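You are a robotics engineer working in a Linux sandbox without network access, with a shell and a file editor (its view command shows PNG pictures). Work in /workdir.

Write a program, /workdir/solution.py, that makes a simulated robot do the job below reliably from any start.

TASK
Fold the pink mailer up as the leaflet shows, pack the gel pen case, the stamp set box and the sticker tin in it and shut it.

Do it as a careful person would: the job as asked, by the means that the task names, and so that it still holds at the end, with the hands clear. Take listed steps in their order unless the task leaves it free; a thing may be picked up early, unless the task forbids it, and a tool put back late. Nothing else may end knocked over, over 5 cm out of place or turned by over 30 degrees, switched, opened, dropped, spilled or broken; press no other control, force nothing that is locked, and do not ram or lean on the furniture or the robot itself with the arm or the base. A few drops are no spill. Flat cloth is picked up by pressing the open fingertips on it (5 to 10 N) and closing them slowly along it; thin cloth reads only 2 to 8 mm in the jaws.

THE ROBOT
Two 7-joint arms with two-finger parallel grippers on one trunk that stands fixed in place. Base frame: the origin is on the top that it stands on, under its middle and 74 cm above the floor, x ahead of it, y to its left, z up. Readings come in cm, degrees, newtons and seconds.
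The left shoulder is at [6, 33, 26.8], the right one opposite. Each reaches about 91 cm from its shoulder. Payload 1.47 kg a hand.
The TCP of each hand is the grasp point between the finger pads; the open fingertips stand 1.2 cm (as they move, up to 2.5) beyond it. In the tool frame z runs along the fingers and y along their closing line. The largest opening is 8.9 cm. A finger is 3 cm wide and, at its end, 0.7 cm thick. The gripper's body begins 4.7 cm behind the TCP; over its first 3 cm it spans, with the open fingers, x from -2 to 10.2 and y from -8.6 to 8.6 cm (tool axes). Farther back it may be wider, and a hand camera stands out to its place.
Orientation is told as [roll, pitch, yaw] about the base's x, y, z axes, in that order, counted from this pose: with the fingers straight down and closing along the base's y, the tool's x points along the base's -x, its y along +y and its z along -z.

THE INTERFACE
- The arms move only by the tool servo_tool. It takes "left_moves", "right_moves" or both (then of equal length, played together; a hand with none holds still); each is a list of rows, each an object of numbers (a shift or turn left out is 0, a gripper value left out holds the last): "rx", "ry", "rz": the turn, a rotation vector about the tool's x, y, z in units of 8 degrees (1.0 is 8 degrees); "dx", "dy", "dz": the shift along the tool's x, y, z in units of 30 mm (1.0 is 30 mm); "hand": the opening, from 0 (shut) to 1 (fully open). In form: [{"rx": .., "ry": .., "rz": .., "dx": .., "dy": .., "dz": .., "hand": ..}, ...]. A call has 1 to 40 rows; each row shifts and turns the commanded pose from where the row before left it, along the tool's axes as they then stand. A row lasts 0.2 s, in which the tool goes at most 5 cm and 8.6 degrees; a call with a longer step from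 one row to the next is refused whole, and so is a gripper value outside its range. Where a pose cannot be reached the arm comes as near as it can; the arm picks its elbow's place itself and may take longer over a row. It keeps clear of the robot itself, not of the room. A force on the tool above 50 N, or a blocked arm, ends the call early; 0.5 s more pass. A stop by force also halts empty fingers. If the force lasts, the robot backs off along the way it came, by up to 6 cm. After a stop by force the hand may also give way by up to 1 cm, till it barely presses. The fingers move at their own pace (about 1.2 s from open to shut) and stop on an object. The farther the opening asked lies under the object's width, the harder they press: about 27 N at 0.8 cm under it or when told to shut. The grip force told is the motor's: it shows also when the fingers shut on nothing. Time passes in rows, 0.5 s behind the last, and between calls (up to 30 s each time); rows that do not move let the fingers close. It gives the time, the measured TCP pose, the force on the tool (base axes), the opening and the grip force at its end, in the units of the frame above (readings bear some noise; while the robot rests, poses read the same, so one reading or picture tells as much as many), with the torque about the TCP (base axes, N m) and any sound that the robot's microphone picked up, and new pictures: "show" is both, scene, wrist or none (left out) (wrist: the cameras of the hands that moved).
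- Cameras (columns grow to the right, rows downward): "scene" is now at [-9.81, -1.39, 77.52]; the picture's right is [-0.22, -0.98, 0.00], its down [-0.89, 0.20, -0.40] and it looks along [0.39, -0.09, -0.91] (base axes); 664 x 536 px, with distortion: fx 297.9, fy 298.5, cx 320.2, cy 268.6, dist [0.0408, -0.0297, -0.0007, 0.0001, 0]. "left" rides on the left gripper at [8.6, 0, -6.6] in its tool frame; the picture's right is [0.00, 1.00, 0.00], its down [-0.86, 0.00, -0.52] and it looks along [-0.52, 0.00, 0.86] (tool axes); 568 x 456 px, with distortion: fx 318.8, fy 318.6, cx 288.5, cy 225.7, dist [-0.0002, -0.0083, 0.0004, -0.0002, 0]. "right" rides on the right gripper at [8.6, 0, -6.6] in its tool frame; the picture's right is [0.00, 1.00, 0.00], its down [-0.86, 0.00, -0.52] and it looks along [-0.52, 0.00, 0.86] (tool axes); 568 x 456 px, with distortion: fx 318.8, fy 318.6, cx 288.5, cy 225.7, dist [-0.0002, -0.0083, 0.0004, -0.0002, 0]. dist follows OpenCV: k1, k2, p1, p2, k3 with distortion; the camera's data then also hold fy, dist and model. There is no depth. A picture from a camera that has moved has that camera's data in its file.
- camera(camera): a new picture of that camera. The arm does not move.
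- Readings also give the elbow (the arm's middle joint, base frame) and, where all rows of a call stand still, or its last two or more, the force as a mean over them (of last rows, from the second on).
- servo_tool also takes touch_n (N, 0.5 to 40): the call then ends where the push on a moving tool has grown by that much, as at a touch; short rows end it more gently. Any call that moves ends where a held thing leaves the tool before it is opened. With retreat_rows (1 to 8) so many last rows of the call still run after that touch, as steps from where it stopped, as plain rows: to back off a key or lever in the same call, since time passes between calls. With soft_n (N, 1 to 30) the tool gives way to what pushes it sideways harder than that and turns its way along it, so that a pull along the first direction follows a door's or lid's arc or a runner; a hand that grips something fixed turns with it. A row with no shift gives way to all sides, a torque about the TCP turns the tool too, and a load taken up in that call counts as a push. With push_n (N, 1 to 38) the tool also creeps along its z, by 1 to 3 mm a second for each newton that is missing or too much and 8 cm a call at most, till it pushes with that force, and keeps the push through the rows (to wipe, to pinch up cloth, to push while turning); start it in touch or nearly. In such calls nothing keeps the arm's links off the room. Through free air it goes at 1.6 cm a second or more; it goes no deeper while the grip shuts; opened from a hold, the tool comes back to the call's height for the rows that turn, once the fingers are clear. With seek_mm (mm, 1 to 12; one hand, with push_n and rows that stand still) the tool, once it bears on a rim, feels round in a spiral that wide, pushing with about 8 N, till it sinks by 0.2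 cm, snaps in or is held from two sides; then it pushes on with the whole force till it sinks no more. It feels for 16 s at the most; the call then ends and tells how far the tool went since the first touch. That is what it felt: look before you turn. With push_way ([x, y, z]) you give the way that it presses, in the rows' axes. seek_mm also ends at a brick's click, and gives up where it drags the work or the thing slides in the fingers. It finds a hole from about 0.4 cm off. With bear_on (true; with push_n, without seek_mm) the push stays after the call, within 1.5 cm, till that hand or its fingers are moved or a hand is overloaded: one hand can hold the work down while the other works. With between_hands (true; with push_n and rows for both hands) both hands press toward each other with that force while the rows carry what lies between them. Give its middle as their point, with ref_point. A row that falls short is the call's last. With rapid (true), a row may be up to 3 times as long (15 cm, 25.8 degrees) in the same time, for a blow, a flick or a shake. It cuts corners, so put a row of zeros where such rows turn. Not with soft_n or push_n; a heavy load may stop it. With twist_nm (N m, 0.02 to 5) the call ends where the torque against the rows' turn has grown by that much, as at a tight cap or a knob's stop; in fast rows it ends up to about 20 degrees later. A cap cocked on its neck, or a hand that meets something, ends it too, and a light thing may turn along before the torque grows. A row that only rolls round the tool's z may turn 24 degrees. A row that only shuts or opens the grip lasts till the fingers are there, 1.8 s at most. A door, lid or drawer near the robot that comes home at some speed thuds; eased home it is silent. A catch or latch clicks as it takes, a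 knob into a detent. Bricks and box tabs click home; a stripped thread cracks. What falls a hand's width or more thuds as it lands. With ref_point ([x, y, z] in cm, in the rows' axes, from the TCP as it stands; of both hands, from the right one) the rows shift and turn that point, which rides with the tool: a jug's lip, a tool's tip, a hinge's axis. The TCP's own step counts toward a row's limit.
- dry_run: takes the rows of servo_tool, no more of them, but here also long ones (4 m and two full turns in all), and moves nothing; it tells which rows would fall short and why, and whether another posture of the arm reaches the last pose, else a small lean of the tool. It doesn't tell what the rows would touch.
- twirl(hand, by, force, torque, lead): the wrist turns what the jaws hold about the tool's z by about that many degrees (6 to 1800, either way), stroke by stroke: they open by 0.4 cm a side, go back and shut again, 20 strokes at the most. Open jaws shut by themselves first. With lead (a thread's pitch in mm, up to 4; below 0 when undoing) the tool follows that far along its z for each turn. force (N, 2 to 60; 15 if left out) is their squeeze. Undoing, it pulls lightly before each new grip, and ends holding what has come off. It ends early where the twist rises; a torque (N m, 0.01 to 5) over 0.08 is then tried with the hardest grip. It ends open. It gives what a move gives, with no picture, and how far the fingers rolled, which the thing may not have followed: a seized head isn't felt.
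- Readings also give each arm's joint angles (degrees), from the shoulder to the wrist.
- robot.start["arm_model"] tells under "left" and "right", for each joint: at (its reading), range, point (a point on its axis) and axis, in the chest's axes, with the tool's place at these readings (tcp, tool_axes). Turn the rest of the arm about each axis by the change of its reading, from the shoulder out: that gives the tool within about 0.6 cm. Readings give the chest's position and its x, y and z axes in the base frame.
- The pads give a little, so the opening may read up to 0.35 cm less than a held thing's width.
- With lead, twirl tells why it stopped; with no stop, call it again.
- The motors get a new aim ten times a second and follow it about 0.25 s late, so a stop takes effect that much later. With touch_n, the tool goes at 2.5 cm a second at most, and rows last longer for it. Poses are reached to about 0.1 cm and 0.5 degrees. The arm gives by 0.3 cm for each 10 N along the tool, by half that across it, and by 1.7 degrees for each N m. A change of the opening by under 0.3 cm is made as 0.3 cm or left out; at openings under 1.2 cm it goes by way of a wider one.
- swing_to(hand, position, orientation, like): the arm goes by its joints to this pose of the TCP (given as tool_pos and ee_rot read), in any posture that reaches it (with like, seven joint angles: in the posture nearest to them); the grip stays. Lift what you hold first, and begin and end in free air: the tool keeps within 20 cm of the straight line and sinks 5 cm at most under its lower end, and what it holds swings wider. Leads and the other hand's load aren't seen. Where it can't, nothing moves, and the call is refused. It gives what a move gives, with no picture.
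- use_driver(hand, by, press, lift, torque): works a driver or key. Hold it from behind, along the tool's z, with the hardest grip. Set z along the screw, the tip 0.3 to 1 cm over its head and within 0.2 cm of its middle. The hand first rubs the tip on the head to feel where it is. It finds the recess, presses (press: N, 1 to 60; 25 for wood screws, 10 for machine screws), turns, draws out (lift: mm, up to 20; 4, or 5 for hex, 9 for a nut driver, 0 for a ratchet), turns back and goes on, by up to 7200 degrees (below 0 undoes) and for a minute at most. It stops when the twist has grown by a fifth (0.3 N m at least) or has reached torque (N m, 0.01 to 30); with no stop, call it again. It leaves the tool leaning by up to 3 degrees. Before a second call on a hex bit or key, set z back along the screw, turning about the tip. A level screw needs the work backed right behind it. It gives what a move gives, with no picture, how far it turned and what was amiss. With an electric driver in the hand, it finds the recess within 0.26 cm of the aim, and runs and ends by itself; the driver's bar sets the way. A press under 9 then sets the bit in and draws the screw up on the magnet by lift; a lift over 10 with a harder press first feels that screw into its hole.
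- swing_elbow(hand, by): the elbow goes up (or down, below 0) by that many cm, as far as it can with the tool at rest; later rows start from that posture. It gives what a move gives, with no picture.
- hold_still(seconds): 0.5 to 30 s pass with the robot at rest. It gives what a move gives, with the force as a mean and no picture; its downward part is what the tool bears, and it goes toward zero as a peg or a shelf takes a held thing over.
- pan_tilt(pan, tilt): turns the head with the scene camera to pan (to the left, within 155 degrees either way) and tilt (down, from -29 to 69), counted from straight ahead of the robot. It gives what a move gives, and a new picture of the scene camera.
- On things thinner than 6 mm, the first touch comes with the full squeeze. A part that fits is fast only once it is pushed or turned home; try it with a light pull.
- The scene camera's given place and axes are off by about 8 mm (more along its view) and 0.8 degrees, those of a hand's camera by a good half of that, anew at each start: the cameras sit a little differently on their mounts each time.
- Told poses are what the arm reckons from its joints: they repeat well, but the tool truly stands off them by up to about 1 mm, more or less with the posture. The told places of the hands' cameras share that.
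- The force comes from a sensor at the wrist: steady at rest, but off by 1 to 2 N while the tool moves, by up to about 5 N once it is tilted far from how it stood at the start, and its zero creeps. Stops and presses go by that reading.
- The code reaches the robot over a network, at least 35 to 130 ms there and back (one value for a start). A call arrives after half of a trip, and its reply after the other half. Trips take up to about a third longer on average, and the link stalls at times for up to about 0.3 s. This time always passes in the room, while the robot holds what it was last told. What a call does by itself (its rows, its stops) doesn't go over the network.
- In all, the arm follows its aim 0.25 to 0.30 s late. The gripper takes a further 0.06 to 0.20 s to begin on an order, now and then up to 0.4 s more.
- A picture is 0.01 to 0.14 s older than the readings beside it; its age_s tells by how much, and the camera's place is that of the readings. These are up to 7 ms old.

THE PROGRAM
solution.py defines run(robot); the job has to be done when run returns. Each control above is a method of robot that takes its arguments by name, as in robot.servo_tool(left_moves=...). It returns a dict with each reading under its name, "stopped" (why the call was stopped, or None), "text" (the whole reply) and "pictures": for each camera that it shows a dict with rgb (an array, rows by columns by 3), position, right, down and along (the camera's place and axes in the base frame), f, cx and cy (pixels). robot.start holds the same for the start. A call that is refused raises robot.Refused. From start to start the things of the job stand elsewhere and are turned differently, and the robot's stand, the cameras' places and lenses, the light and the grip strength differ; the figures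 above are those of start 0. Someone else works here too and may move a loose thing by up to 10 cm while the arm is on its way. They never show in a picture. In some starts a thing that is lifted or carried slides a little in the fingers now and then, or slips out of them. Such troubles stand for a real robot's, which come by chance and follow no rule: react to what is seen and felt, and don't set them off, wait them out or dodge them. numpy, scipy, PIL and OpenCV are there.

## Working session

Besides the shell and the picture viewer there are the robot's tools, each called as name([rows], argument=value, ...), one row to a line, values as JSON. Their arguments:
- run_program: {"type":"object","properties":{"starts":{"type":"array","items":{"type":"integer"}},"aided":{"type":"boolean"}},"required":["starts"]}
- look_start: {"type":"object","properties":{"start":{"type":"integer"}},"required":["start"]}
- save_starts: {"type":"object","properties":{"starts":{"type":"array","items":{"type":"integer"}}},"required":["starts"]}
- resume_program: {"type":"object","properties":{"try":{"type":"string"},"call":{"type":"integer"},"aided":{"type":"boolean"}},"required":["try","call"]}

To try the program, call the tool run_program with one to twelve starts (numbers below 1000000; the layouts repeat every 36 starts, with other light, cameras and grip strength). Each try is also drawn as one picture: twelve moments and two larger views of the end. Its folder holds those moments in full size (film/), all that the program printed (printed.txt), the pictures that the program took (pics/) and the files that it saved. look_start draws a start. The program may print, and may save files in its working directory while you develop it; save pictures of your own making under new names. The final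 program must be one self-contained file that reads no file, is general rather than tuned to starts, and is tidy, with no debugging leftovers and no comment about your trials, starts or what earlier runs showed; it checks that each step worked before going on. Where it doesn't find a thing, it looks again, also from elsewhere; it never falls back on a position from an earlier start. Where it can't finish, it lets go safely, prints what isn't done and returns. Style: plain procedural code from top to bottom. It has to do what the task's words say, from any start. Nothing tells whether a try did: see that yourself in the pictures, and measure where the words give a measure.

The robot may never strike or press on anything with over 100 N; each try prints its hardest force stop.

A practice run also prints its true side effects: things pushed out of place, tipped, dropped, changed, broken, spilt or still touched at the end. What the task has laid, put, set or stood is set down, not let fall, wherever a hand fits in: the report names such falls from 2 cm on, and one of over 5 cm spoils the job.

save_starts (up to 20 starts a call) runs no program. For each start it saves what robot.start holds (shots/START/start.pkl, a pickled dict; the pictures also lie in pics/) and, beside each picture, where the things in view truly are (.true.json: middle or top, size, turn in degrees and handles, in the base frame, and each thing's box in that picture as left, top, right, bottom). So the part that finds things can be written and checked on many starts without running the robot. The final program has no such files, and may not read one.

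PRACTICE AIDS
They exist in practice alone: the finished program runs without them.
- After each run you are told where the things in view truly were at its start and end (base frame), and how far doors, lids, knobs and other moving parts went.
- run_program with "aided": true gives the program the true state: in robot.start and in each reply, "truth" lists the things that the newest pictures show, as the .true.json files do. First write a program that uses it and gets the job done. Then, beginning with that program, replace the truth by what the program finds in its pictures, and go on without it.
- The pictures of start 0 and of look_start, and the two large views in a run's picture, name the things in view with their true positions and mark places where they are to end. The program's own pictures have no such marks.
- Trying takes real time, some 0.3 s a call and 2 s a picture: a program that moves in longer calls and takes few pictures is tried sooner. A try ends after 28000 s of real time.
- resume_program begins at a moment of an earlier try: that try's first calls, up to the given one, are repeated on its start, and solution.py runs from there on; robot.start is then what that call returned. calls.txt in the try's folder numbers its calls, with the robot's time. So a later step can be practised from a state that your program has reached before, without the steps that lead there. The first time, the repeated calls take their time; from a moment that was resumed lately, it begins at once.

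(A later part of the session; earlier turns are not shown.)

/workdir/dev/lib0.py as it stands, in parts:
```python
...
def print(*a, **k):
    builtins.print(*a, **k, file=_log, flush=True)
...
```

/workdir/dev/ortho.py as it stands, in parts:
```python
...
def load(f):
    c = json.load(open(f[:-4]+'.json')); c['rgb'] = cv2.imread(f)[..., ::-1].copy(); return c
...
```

View /workdir/start0/pics/000_scene.png

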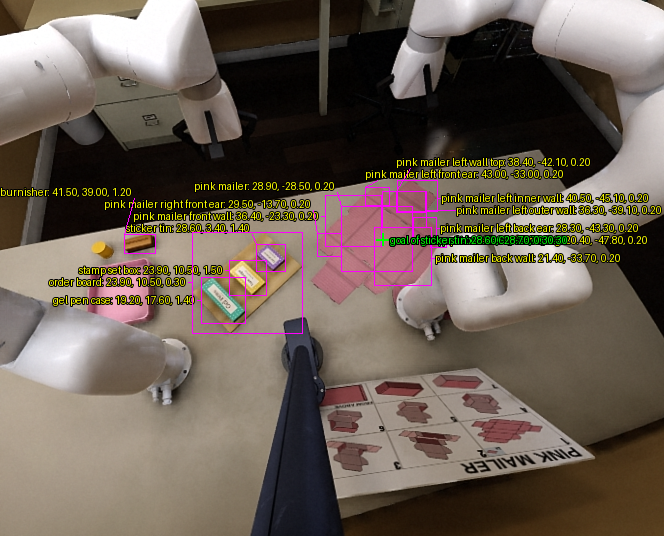

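```bash
cd /workdir; ls -la v | head -60; ls runs/003_start4/pics runs/004_start1/pics; cat dev/maps.py; cat dev/ortho.py; cat dev/mont.py; cat shots/1/pics/000_scene.true.json | head -c 5000
```

```text
total 4084
drwxr-xr-x 2 agent agent    4096 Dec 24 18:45 .
drwxr-xr-x 8 agent agent    4096 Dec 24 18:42 ..
-rw-r--r-- 1 agent agent 2432277 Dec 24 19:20 a.png
-rw-r--r-- 1 agent agent 1738419 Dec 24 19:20 b.png
runs/003_start4/pics:
000_left.json
000_left.png
000_right.json
000_right.png
000_scene.json
000_scene.png

runs/004_start1/pics:
000_left.json
000_left.png
000_right.json
000_right.png
000_scene.json
000_scene.png
001_scene.json
001_scene.png
002_scene.json
002_scene.png
003_right.json
003_right.png
003_scene.json
003_scene.png
004_right.json
004_right.png
004_scene.json
004_scene.png
005_right.json
005_right.png
005_scene.json
005_scene.png
006_right.json
006_right.png
006_scene.json
006_scene.png
007_right.json
007_right.png
007_scene.json
007_scene.png
008_right.json
008_right.png
008_scene.json
008_scene.png
009_left.json
009_left.png
009_scene.json
009_scene.png
010_right.json
010_right.png
010_scene.json
010_scene.png
011_left.json
011_left.png
012_right.json
012_right.png
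012_scene.json
012_scene.png
013_left.json
013_left.png
014_right.json
014_right.png
014_scene.json
014_scene.png
016_left.json
016_left.png
from ortho import *
import pickle
tiles=[]
import sys
for i in map(int,sys.argv[1:]):
    c=load(f'../shots/{i}/pics/000_scene.png'); s=3.3
    im=ortho(c,[0,0],0,(-25,95),(-95,75),s,z=0)
    T={}
    for k in ['scene','left','right']:
        for t in json.load(open(f'../shots/{i}/pics/000_{k}.true.json'))['things']: T[t['name']]=t
    px=lambda p:(int((p[0]+25)*s),int((75-p[1])*s))
    m=T['pink mailer'];a=np.radians(m['yaw']-90);R=np.array([[np.cos(a),-np.sin(a)],[np.sin(a),np.cos(a)]])
    half=[(12.4,9.3),(10.7,14.6),(5.9,14.6),(5.3,23.5),(-5.3,23.5),(-5.9,14.6),(-21.2,14.25),(-23.6,8),(-29.7,8)]
    P=np.array(half+[(u,-v) for u,v in half[::-1]])@R.T+m['centre'][:2]
    cv2.polylines(im,[np.array([px(p) for p in P])],True,(255,0,0),1)
    for y,col in ((33,(0,255,0)),(-33,(0,128,255))):
        cv2.circle(im,px((6,y)),int(6.3*s),col,1); cv2.circle(im,px((6,y)),int(72*s),col,1)
    im=np.ascontiguousarray(np.rot90(im)); cv2.putText(im,str(i),(5,20),0,0.7,(255,255,0),2); tiles.append(im)
while len(tiles)%3: tiles.append(tiles[0]*0)
cv2.imwrite('../v/a.png',np.vstack([np.hstack(tiles[k:k+3]) for k in range(0,len(tiles),3)])[...,::-1])
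import json, numpy as np, cv2
def load(f):
    c = json.load(open(f[:-4]+'.json')); c['rgb'] = cv2.imread(f)[..., ::-1].copy(); return c
def project(c, P):
    d = np.asarray(P, float) - np.array(c['position'])
    z = d @ np.array(c['along']); x = d @ np.array(c['right'])/z; y = d @ np.array(c['down'])/z
    k1, k2, p1, p2, k3 = c.get('dist', [0]*5); r2 = x*x+y*y; g = 1+k1*r2+k2*r2*r2+k3*r2**3
    return np.stack([c['cx']+c['f']*(x*g+2*p1*x*y+p2*(r2+2*x*x)), c['cy']+c.get('fy', c['f'])*(y*g+p1*(r2+2*y*y)+2*p2*x*y)], -1)
def ortho(c, cen, yaw, xr, yr, s, z=0.3):
    a = np.radians(yaw); X, Y = np.meshgrid(np.arange(xr[0], xr[1], 1/s), np.arange(yr[1], yr[0], -1/s))
    P = np.stack([cen[0]+X*np.cos(a)-Y*np.sin(a), cen[1]+X*np.sin(a)+Y*np.cos(a), X*0+z], -1)
    u = project(c, P).astype(np.float32)
    return cv2.remap(c['rgb'], u[..., 0], u[..., 1], cv2.INTER_CUBIC)
import sys
from PIL import Image, ImageDraw
# mont.py out cols scale files...
out, cols, sc = sys.argv[1], int(sys.argv[2]), float(sys.argv[3])
ims = [Image.open(f).convert('RGB') for f in sys.argv[4:]]
ims = [i.resize((int(i.width*sc), int(i.height*sc)), Image.LANCZOS) for i in ims]
w, h = max(i.width for i in ims), max(i.height for i in ims)
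W = Image.new('RGB', (w*cols, h*((len(ims)+cols-1)//cols)))
for k, (i, f) in enumerate(zip(ims, sys.argv[4:])):
    ImageDraw.Draw(i).text((3, 3), f.split('/')[-1], fill=(255, 255, 0)); W.paste(i, ((k % cols)*w, (k//cols)*h))
W.save(out)
{"time_s": 0.0, "things": [{"name": "pink mailer", "centre": [34.3, -18.9, 0.2], "size": [19.1, 11.5, 0.3], "yaw": 84.0, "tilt": 0, "foot_top_z": [0.0, 0.3], "box": [354, 236, 432, 280]}, {"name": "gel pen case", "centre": [21.3, 22.8, 1.4], "size": [13.5, 4.0, 1.6], "yaw": 74.0, "tilt": 0, "foot_top_z": [0.6, 2.2], "box": [192, 291, 254, 322]}, {"name": "pink mailer inside", "top": [33.9, -18.9, 0.3], "size": [14.7, 8.8], "yaw": 84.0}, {"name": "stamp set box", "centre": [29.5, 20.4, 1.5], "size": [9.5, 4.8, 1.7], "yaw": 74.0, "tilt": 0, "foot_top_z": [0.6, 2.3], "box": [214, 261, 258, 289]}, {"name": "sticker tin", "centre": [37.6, 18.1, 1.4], "size": [7.0, 4.5, 1.6], "yaw": 74.0, "tilt": 0, "foot_top_z": [0.6, 2.2], "box": [232, 235, 264, 258]}, {"name": "pink mailer front wall", "centre": [43.3, -19.9, 0.2], "moves": "turns", "axis": [-0.11, -0.99, 0.0], "pivot": [40.0, -19.5, 0.2], "now": 0.0, "shut_open": [90.0, 0.0], "box": [356, 215, 427, 241]}, {"name": "order board", "centre": [29.5, 20.4, 0.3], "size": [16.0, 26.0, 0.6], "yaw": 74.0, "tilt": 0, "foot_top_z": [0.0, 0.6], "box": [185, 228, 283, 335]}, {"name": "pink mailer right front ear", "centre": [44.5, -8.2, 0.2], "handles": [[44.4, -6.2, 0.2]], "moves": "turns", "axis": [0.99, -0.11, 0.0], "pivot": [44.5, -10.7, 0.2], "now": -0.0, "shut_open": [90.0, 0.0], "box": [337, 215, 358, 235]}, {"name": "pink mailer left front ear", "centre": [41.9, -31.6, 0.2], "handles": [[41.3, -33.6, 0.2]], "moves": "turns", "axis": [-0.99, 0.11, 0.0], "pivot": [42.4, -29.1, 0.2], "now": -0.0,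 "shut_open": [90.0, 0.0], "box": [426, 220, 448, 242]}, {"name": "pink mailer right inner wall", "centre": [36.6, 1.2, 0.2], "handles": [[36.9, 3.7, 0.2]], "moves": "turns", "axis": [0.99, -0.11, 0.0], "pivot": [36.2, -2.0, 0.2], "now": 0.0, "shut_open": [90.0, 0.0], "box": [298, 233, 328, 271]}, {"name": "pink mailer right outer wall", "centre": [35.8, -6.0, 0.2], "moves": "turns", "axis": [0.99, -0.11, 0.0], "pivot": [35.4, -9.4, 0.2], "now": -0.0, "shut_open": [90.0, 0.0], "box": [327, 233, 356, 274]}, {"name": "pink mailer left outer wall", "centre": [32.8, -31.8, 0.2], "moves": "turns", "axis": [-0.99, 0.11, 0.0], "pivot": [33.2, -28.4, 0.2], "now": -0.0, "shut_open": [90.0, 0.0], "box": [429, 241, 460, 283]}, {"name": "pink mailer right wall top", "centre": [36.2, -2.4, 0.2], "moves": "turns", "axis": [0.99, -0.11, 0.0], "pivot": [36.1, -2.7, 0.2], "now": 0.0, "shut_open": [90.0, 0.0], "box": [324, 234, 330, 271]}, {"name": "pink mailer back wall", "centre": [25.2, -17.9, 0.2], "moves": "turns", "axis": [0.11, 0.99, 0.0], "pivot": [28.6, -18.3, 0.2], "now": -0.0, "shut_open": [90.0, 0.0], "box": [354, 274, 432, 306]}, {"name": "pink mailer left wall top", "centre": [32.4, -35.4, 0.2], "moves": "turns", "axis": [-0.99, 0.11, 0.0], "pivot": [32.5, -35.1, 0.2], "now": 0.0, "shut_open": [90.0, 0.0], "box": [455, 243, 461, 282]}, {"name": "pink mailer right back ear", "centre": [26.7, -6.2, 0.2], "handles": [[27.3, -4.2, 0.2]], "moves": "turns", "axis": [0.99, -0.11, 0.0], "pivot": [26.2, -8.7, 0.2], "now": 0.0, "shut_open": [90.0, 0.0], "box": [333, 274, 355, 298]}]}
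```

```bash
cd /workdir/dev; python3 mont.py ../v/a.png 2 1.3 ../runs/004_start1/pics/0{09,11,13,16}_left.png; python3 mont.py ../v/b.png 3 0.9 ../runs/004_start1/pics/0{03,04,05,06,07,08,10,12,14}_right.png
```

```text
(no output)
```

View /workdir/v/b.png

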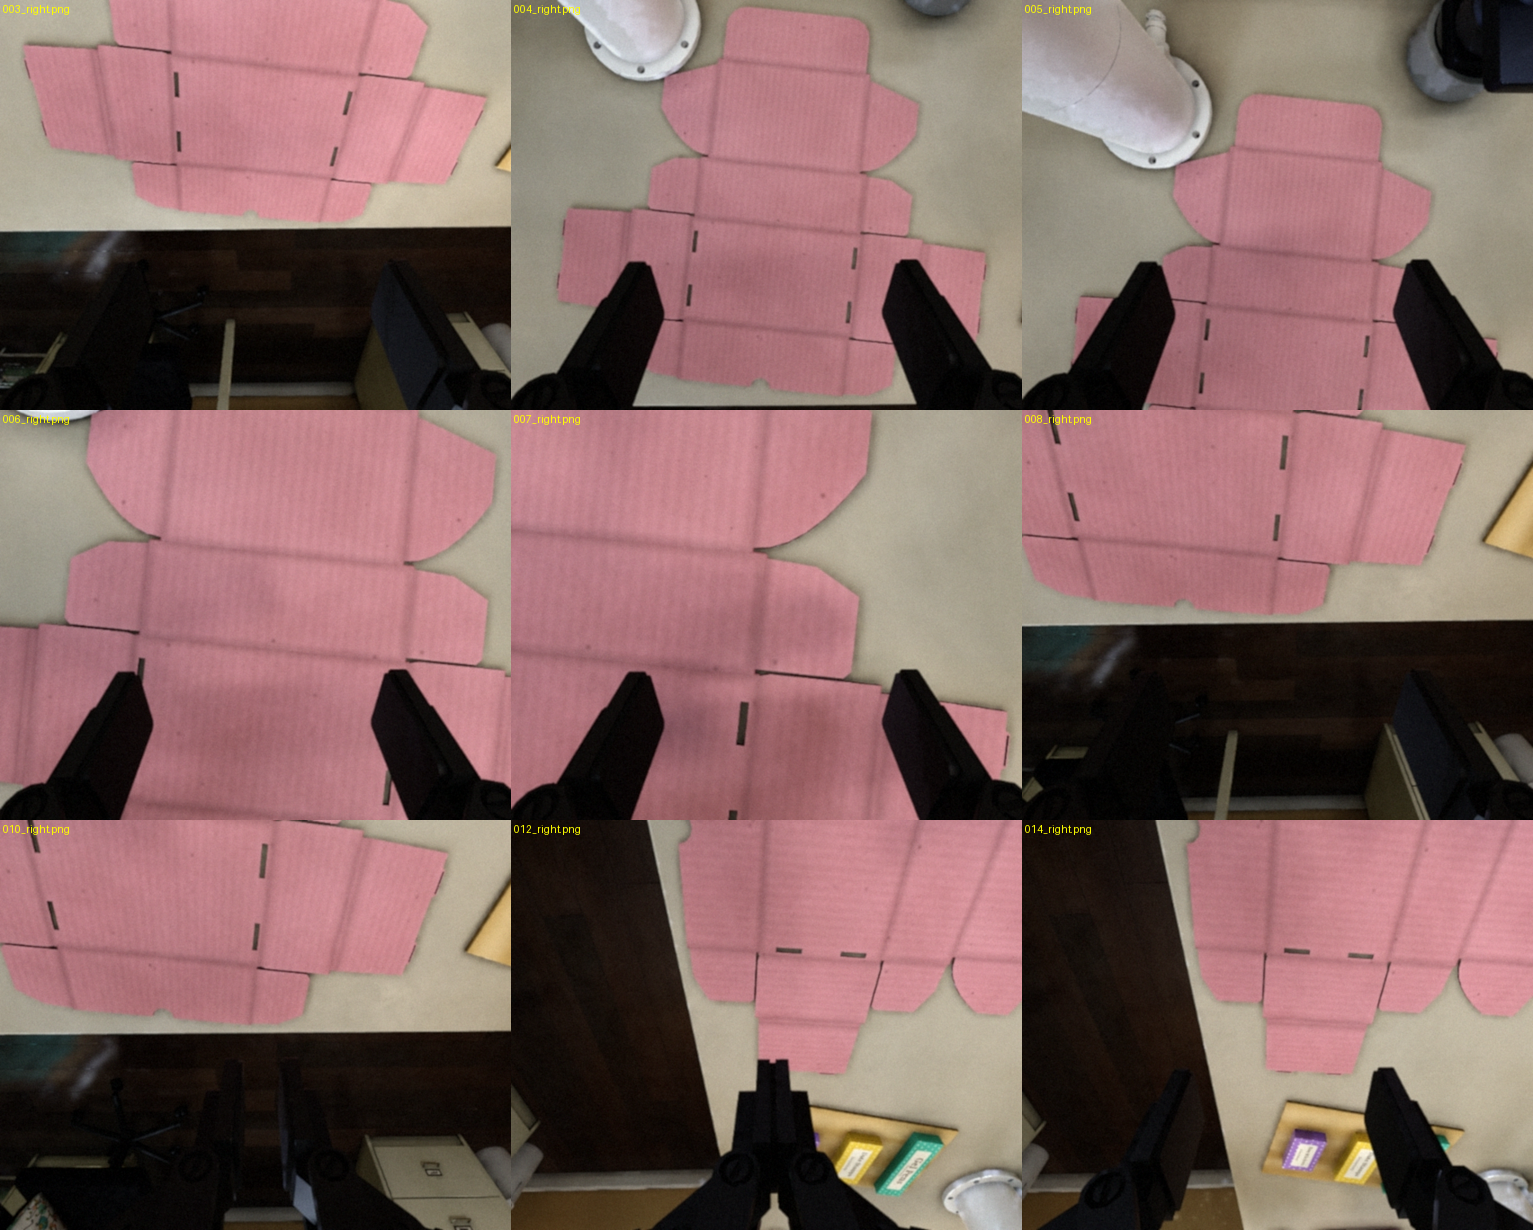

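View /workdir/v/a.png

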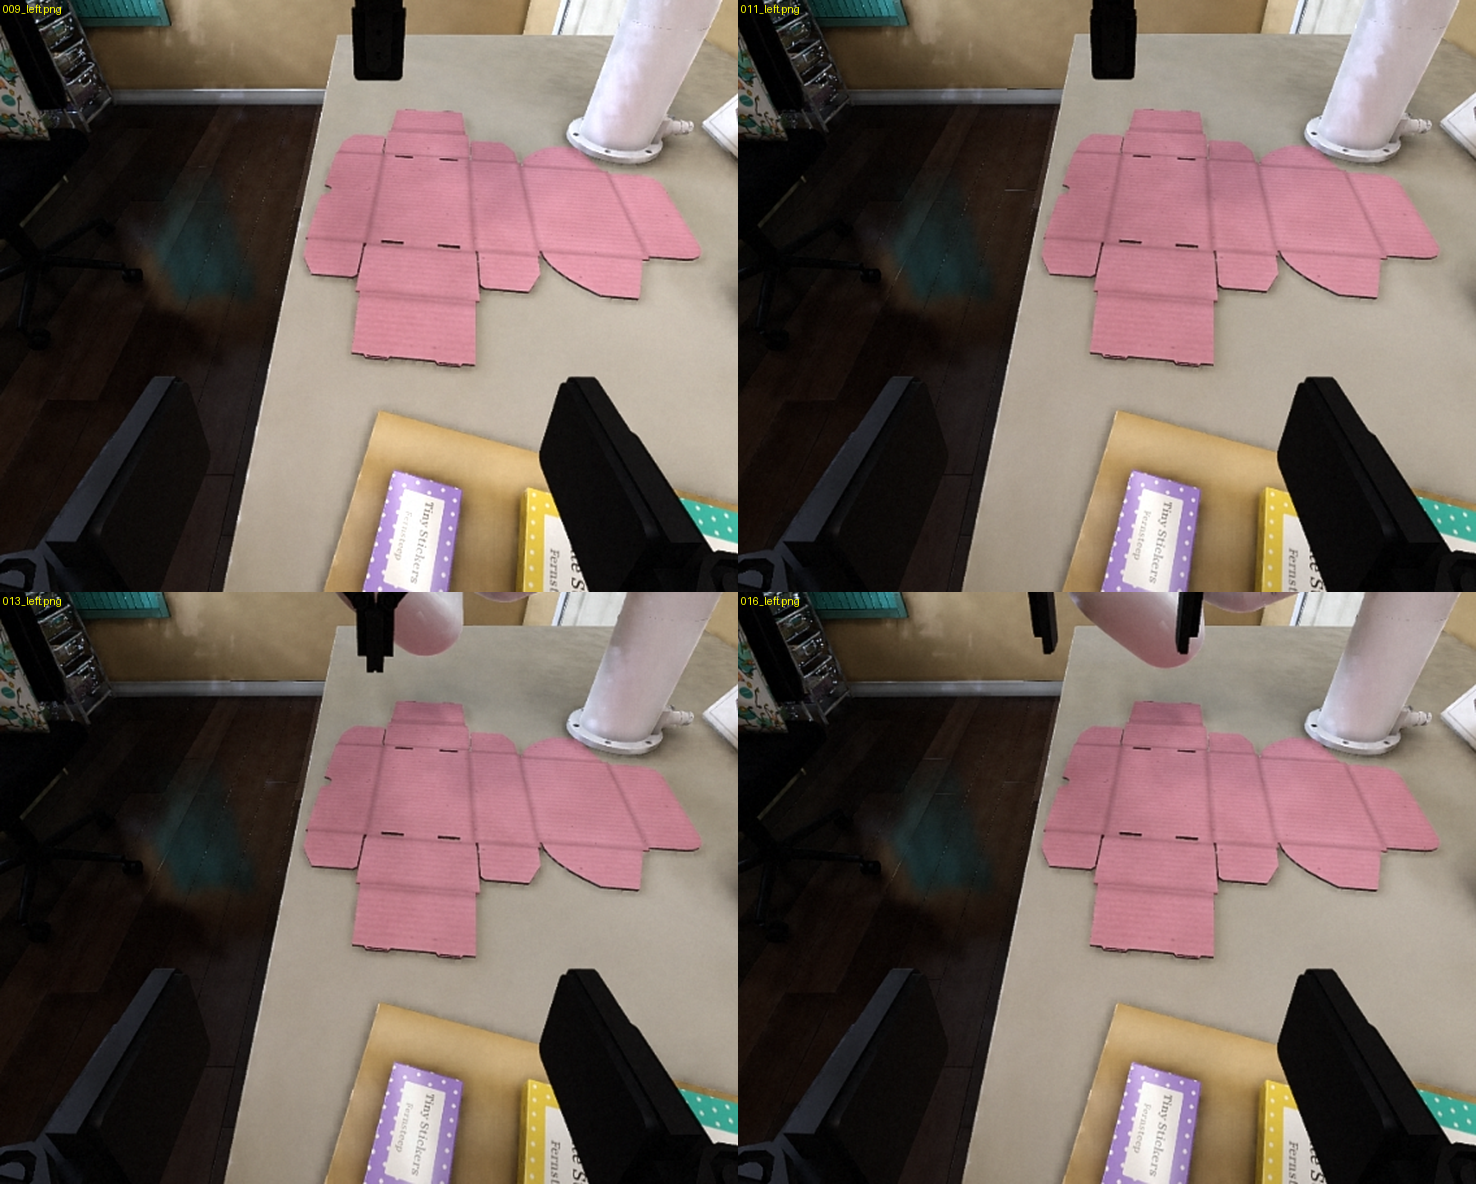

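```bash
cd /workdir/dev; python3 - <<'E'
import cv2, numpy as np
im=cv2.imread('../shots/0/pics/000_scene.png')
src=np.float32([[594,459],[332,497],[316,383],[508,367]]); dst=np.float32([[0,0],[1100,0],[1100,800],[0,800]])
H=cv2.getPerspectiveTransform(src,dst)
cv2.imwrite('../v/b.png',cv2.warpPerspective(im,H,(1100,850),flags=cv2.INTER_CUBIC))
E
```

```text
(no output)
```

View /workdir/v/b.png

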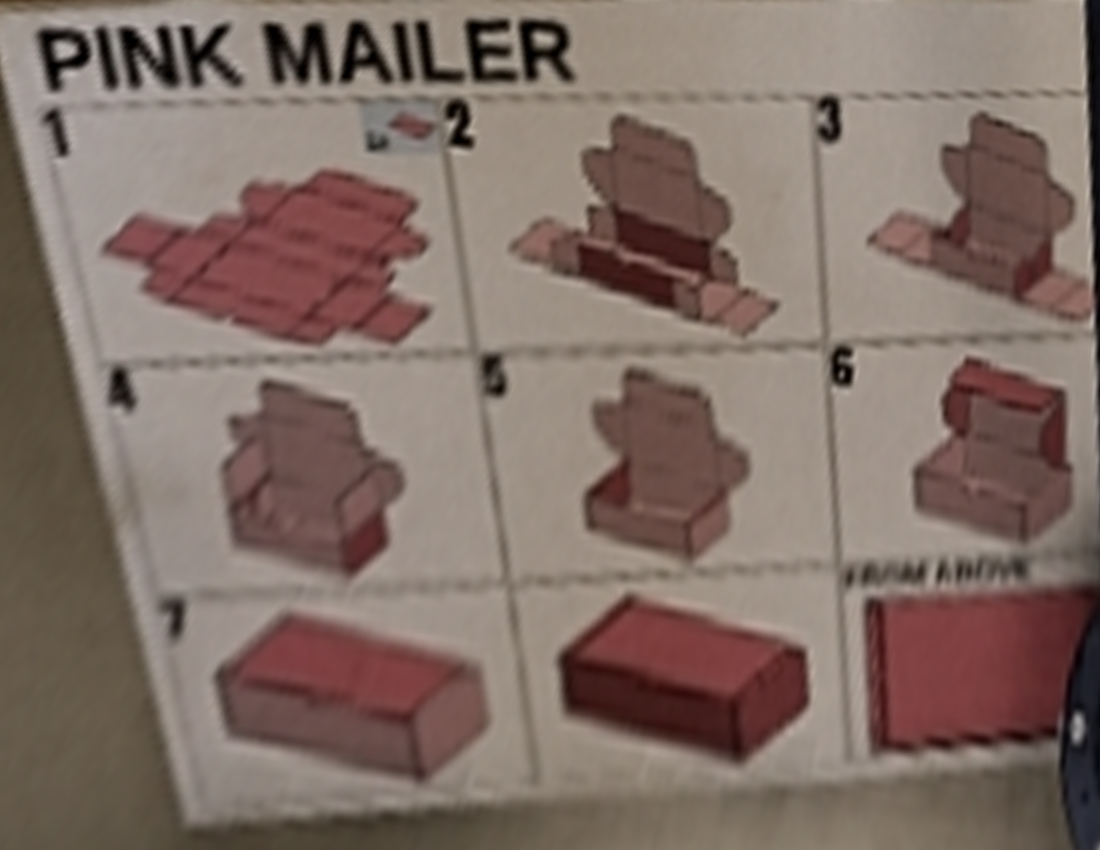

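```bash
cd /workdir/dev; python3 maps.py 3 7 16 17 19 28 29 30 6
```

```text
(no output)
```

View /workdir/v/a.png

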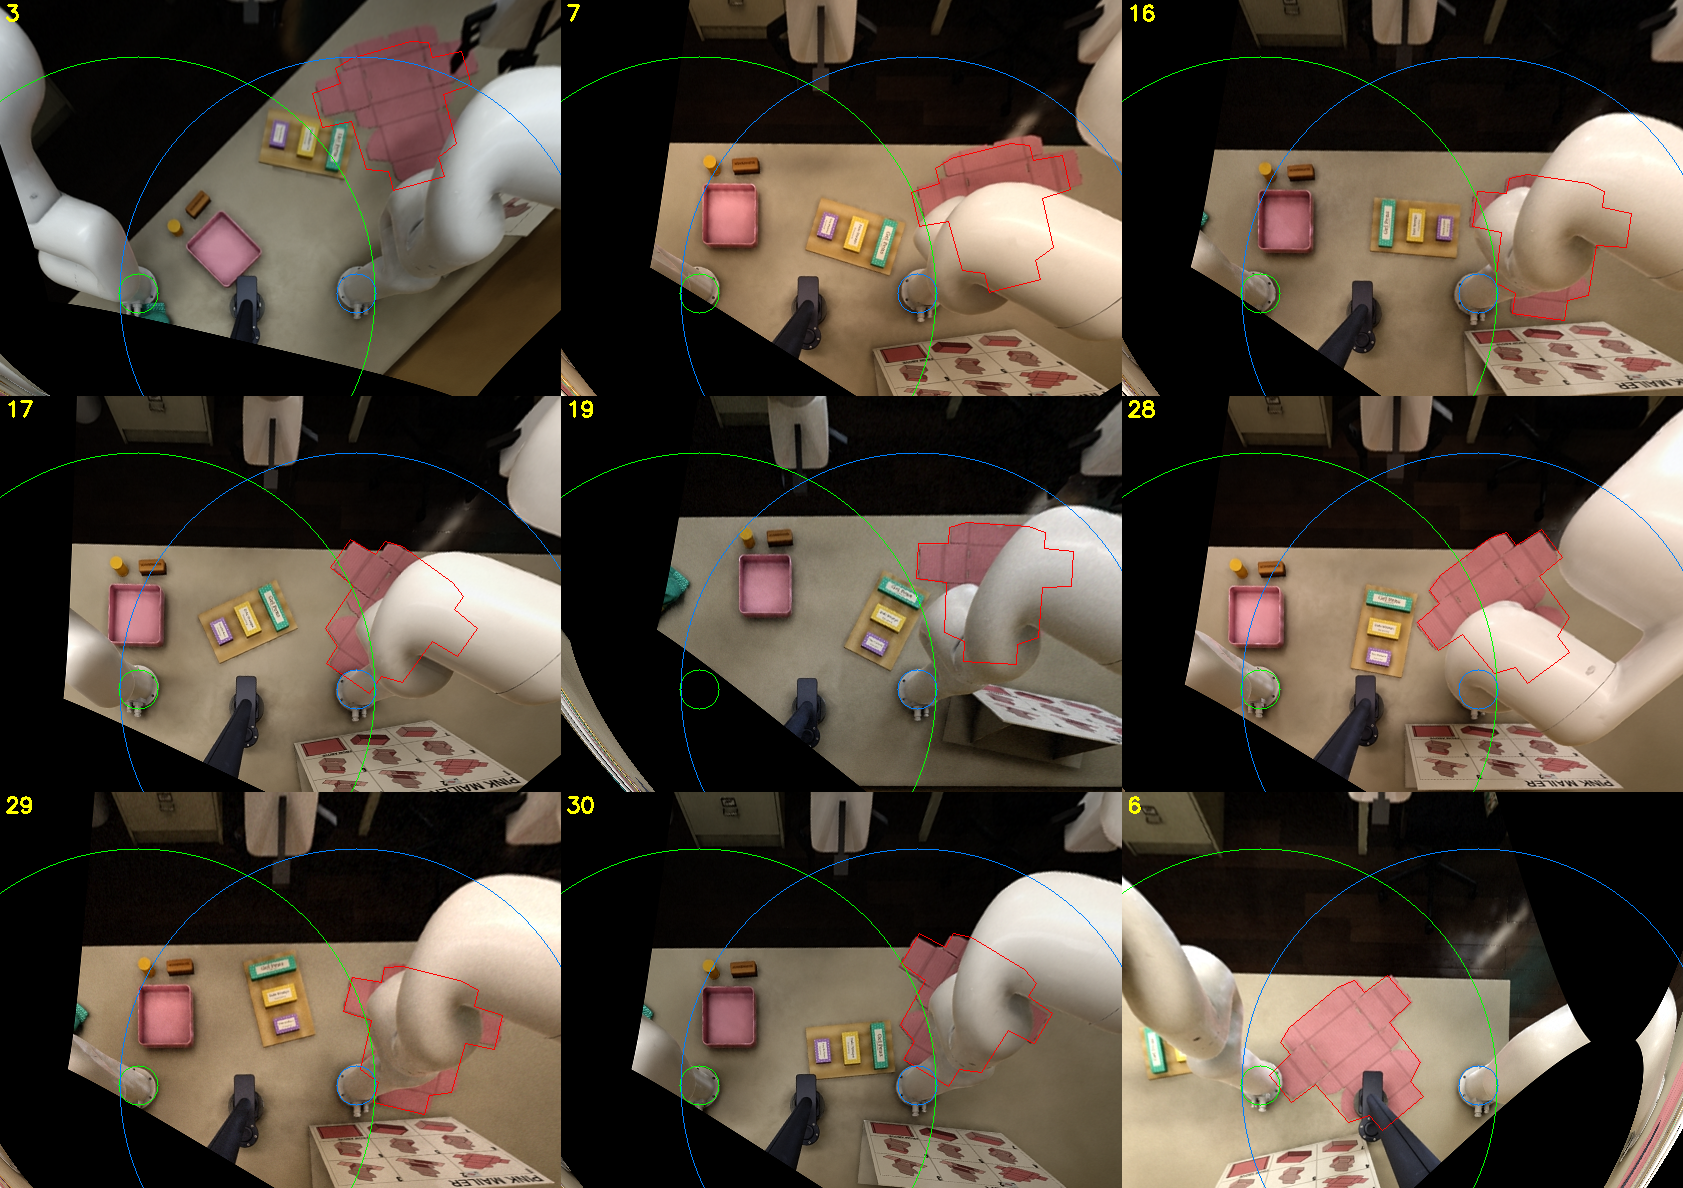

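```bash
cd /workdir/dev; python3 - <<'E'
import json,numpy as np
for i in range(36):
    T={}
    for k in ['scene','left','right']:
        for t in json.load(open(f'../shots/{i}/pics/000_{k}.true.json'))['things']: T[t['name']]=t
    m=T['pink mailer'];b=T.get('order board')
    o=[(n,t.get('centre',t.get('top'))[:2]) for n,t in T.items() if not n.startswith('pink mailer') and n not in('order board','gel pen case','stamp set box','sticker tin')]
    print(i,m['centre'][:2],(m['yaw']-90+90)%180-90,'board',b and (b['centre'][:2],b['yaw']),o)
E
```

```text
0 [28.9, -28.5] 35.0 board ([23.9, 10.5], 33.0) [('burnisher', [41.5, 39.0])]
1 [34.3, -18.9] -6.0 board ([29.5, 20.4], 74.0) []
2 [29.5, -10.8] 35.0 board ([30.4, 25.7], 91.0) [('burnisher', [41.5, 54.0])]
3 [67.9, -43.8] 16.0 board ([48.3, -17.5], 169.0) [('mailer leaflet', [30.8, -66.5])]
4 [26.1, -29.5] 4.0 board ([23.5, 11.9], 37.0) []
5 [29.5, -32.2] 23.0 board ([21.6, 10.7], 64.0) []
6 [20.2, 9.0] 40.0 board ([16.1, 56.1], 11.0) [('caddy', [16.5, 93.0]), ('burnisher', [31.5, 89.0])]
7 [37.1, -55.3] 14.0 board ([21.7, -13.1], 163.0) [('burnisher', [41.5, 19.0])]
8 [29.1, -21.7] -17.0 board ([28.4, 18.3], 154.0) []
9 [39.6, -24.0] 7.0 board None []
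10 [25.0, -17.5] -34.0 board ([27.7, 27.6], 177.0) [('burnisher', [36.5, 59.0])]
11 [17.5, -16.4] -45.0 board ([45.7, 11.4], 155.0) []
12 [25.8, -23.4] -34.0 board ([28.1, 21.8], -175.0) []
13 [19.8, -22.3] -2.0 board ([19.1, 15.1], 97.0) []
14 [37.6, 19.6] 21.0 board ([16.9, 59.6], 9.0) []
15 [23.7, -18.7] -14.0 board ([29.5, 32.4], 3.0) []
16 [28.4, -55.3] -8.0 board ([25.8, -14.9], -4.0) [('burnisher', [41.5, 19.0])]
17 [33.8, -47.5] -35.0 board ([26.3, 0.3], -154.0) []
18 [31.2, -28.4] -1.0 board None []
19 [43.7, -56.6] -3.0 board None [('burnisher', [51.5, 9.0]), ('caddy', [36.5, 13.0])]
20 [30.3, -25.8] 22.0 board ([23.4, 21.1], -2.0) []
21 [25.7, -21.1] -28.0 board ([14.3, 17.6], 91.0) []
22 [23.6, -15.5] 31.0 board ([24.5, 21.5], -168.0) []
23 [23.2, -31.0] 32.0 board ([23.6, 14.4], -155.0) []
24 [28.1, -29.4] 31.0 board ([29.8, 11.1], -112.0) []
25 [31.4, -20.0] 4.0 board ([22.0, 11.2], 123.0) []
26 [27.7, -27.2] 39.0 board ([26.0, 23.9], 167.0) []
27 [33.1, -27.4] -8.0 board None []
28 [36.3, -36.4] 37.0 board None []
29 [27.9, -53.2] -14.0 board ([32.3, -10.0], -77.0) [('burnisher', [41.5, 19.0])]
30 [35.4, -51.0] -31.0 board None [('burnisher', [41.5, 19.0])]
31 [34.3, -25.3] -30.0 board ([28.9, 17.7], 12.0) []
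32 [39.6, -24.5] -1.0 board None []
33 [25.3, -24.3] -36.0 board ([27.6, 18.7], 163.0) []
34 [29.5, -20.0] -25.0 board ([30.2, 24.0], -9.0) []
35 [24.8, -29.5] 15.0 board ([26.8, 16.3], -26.0) []
```

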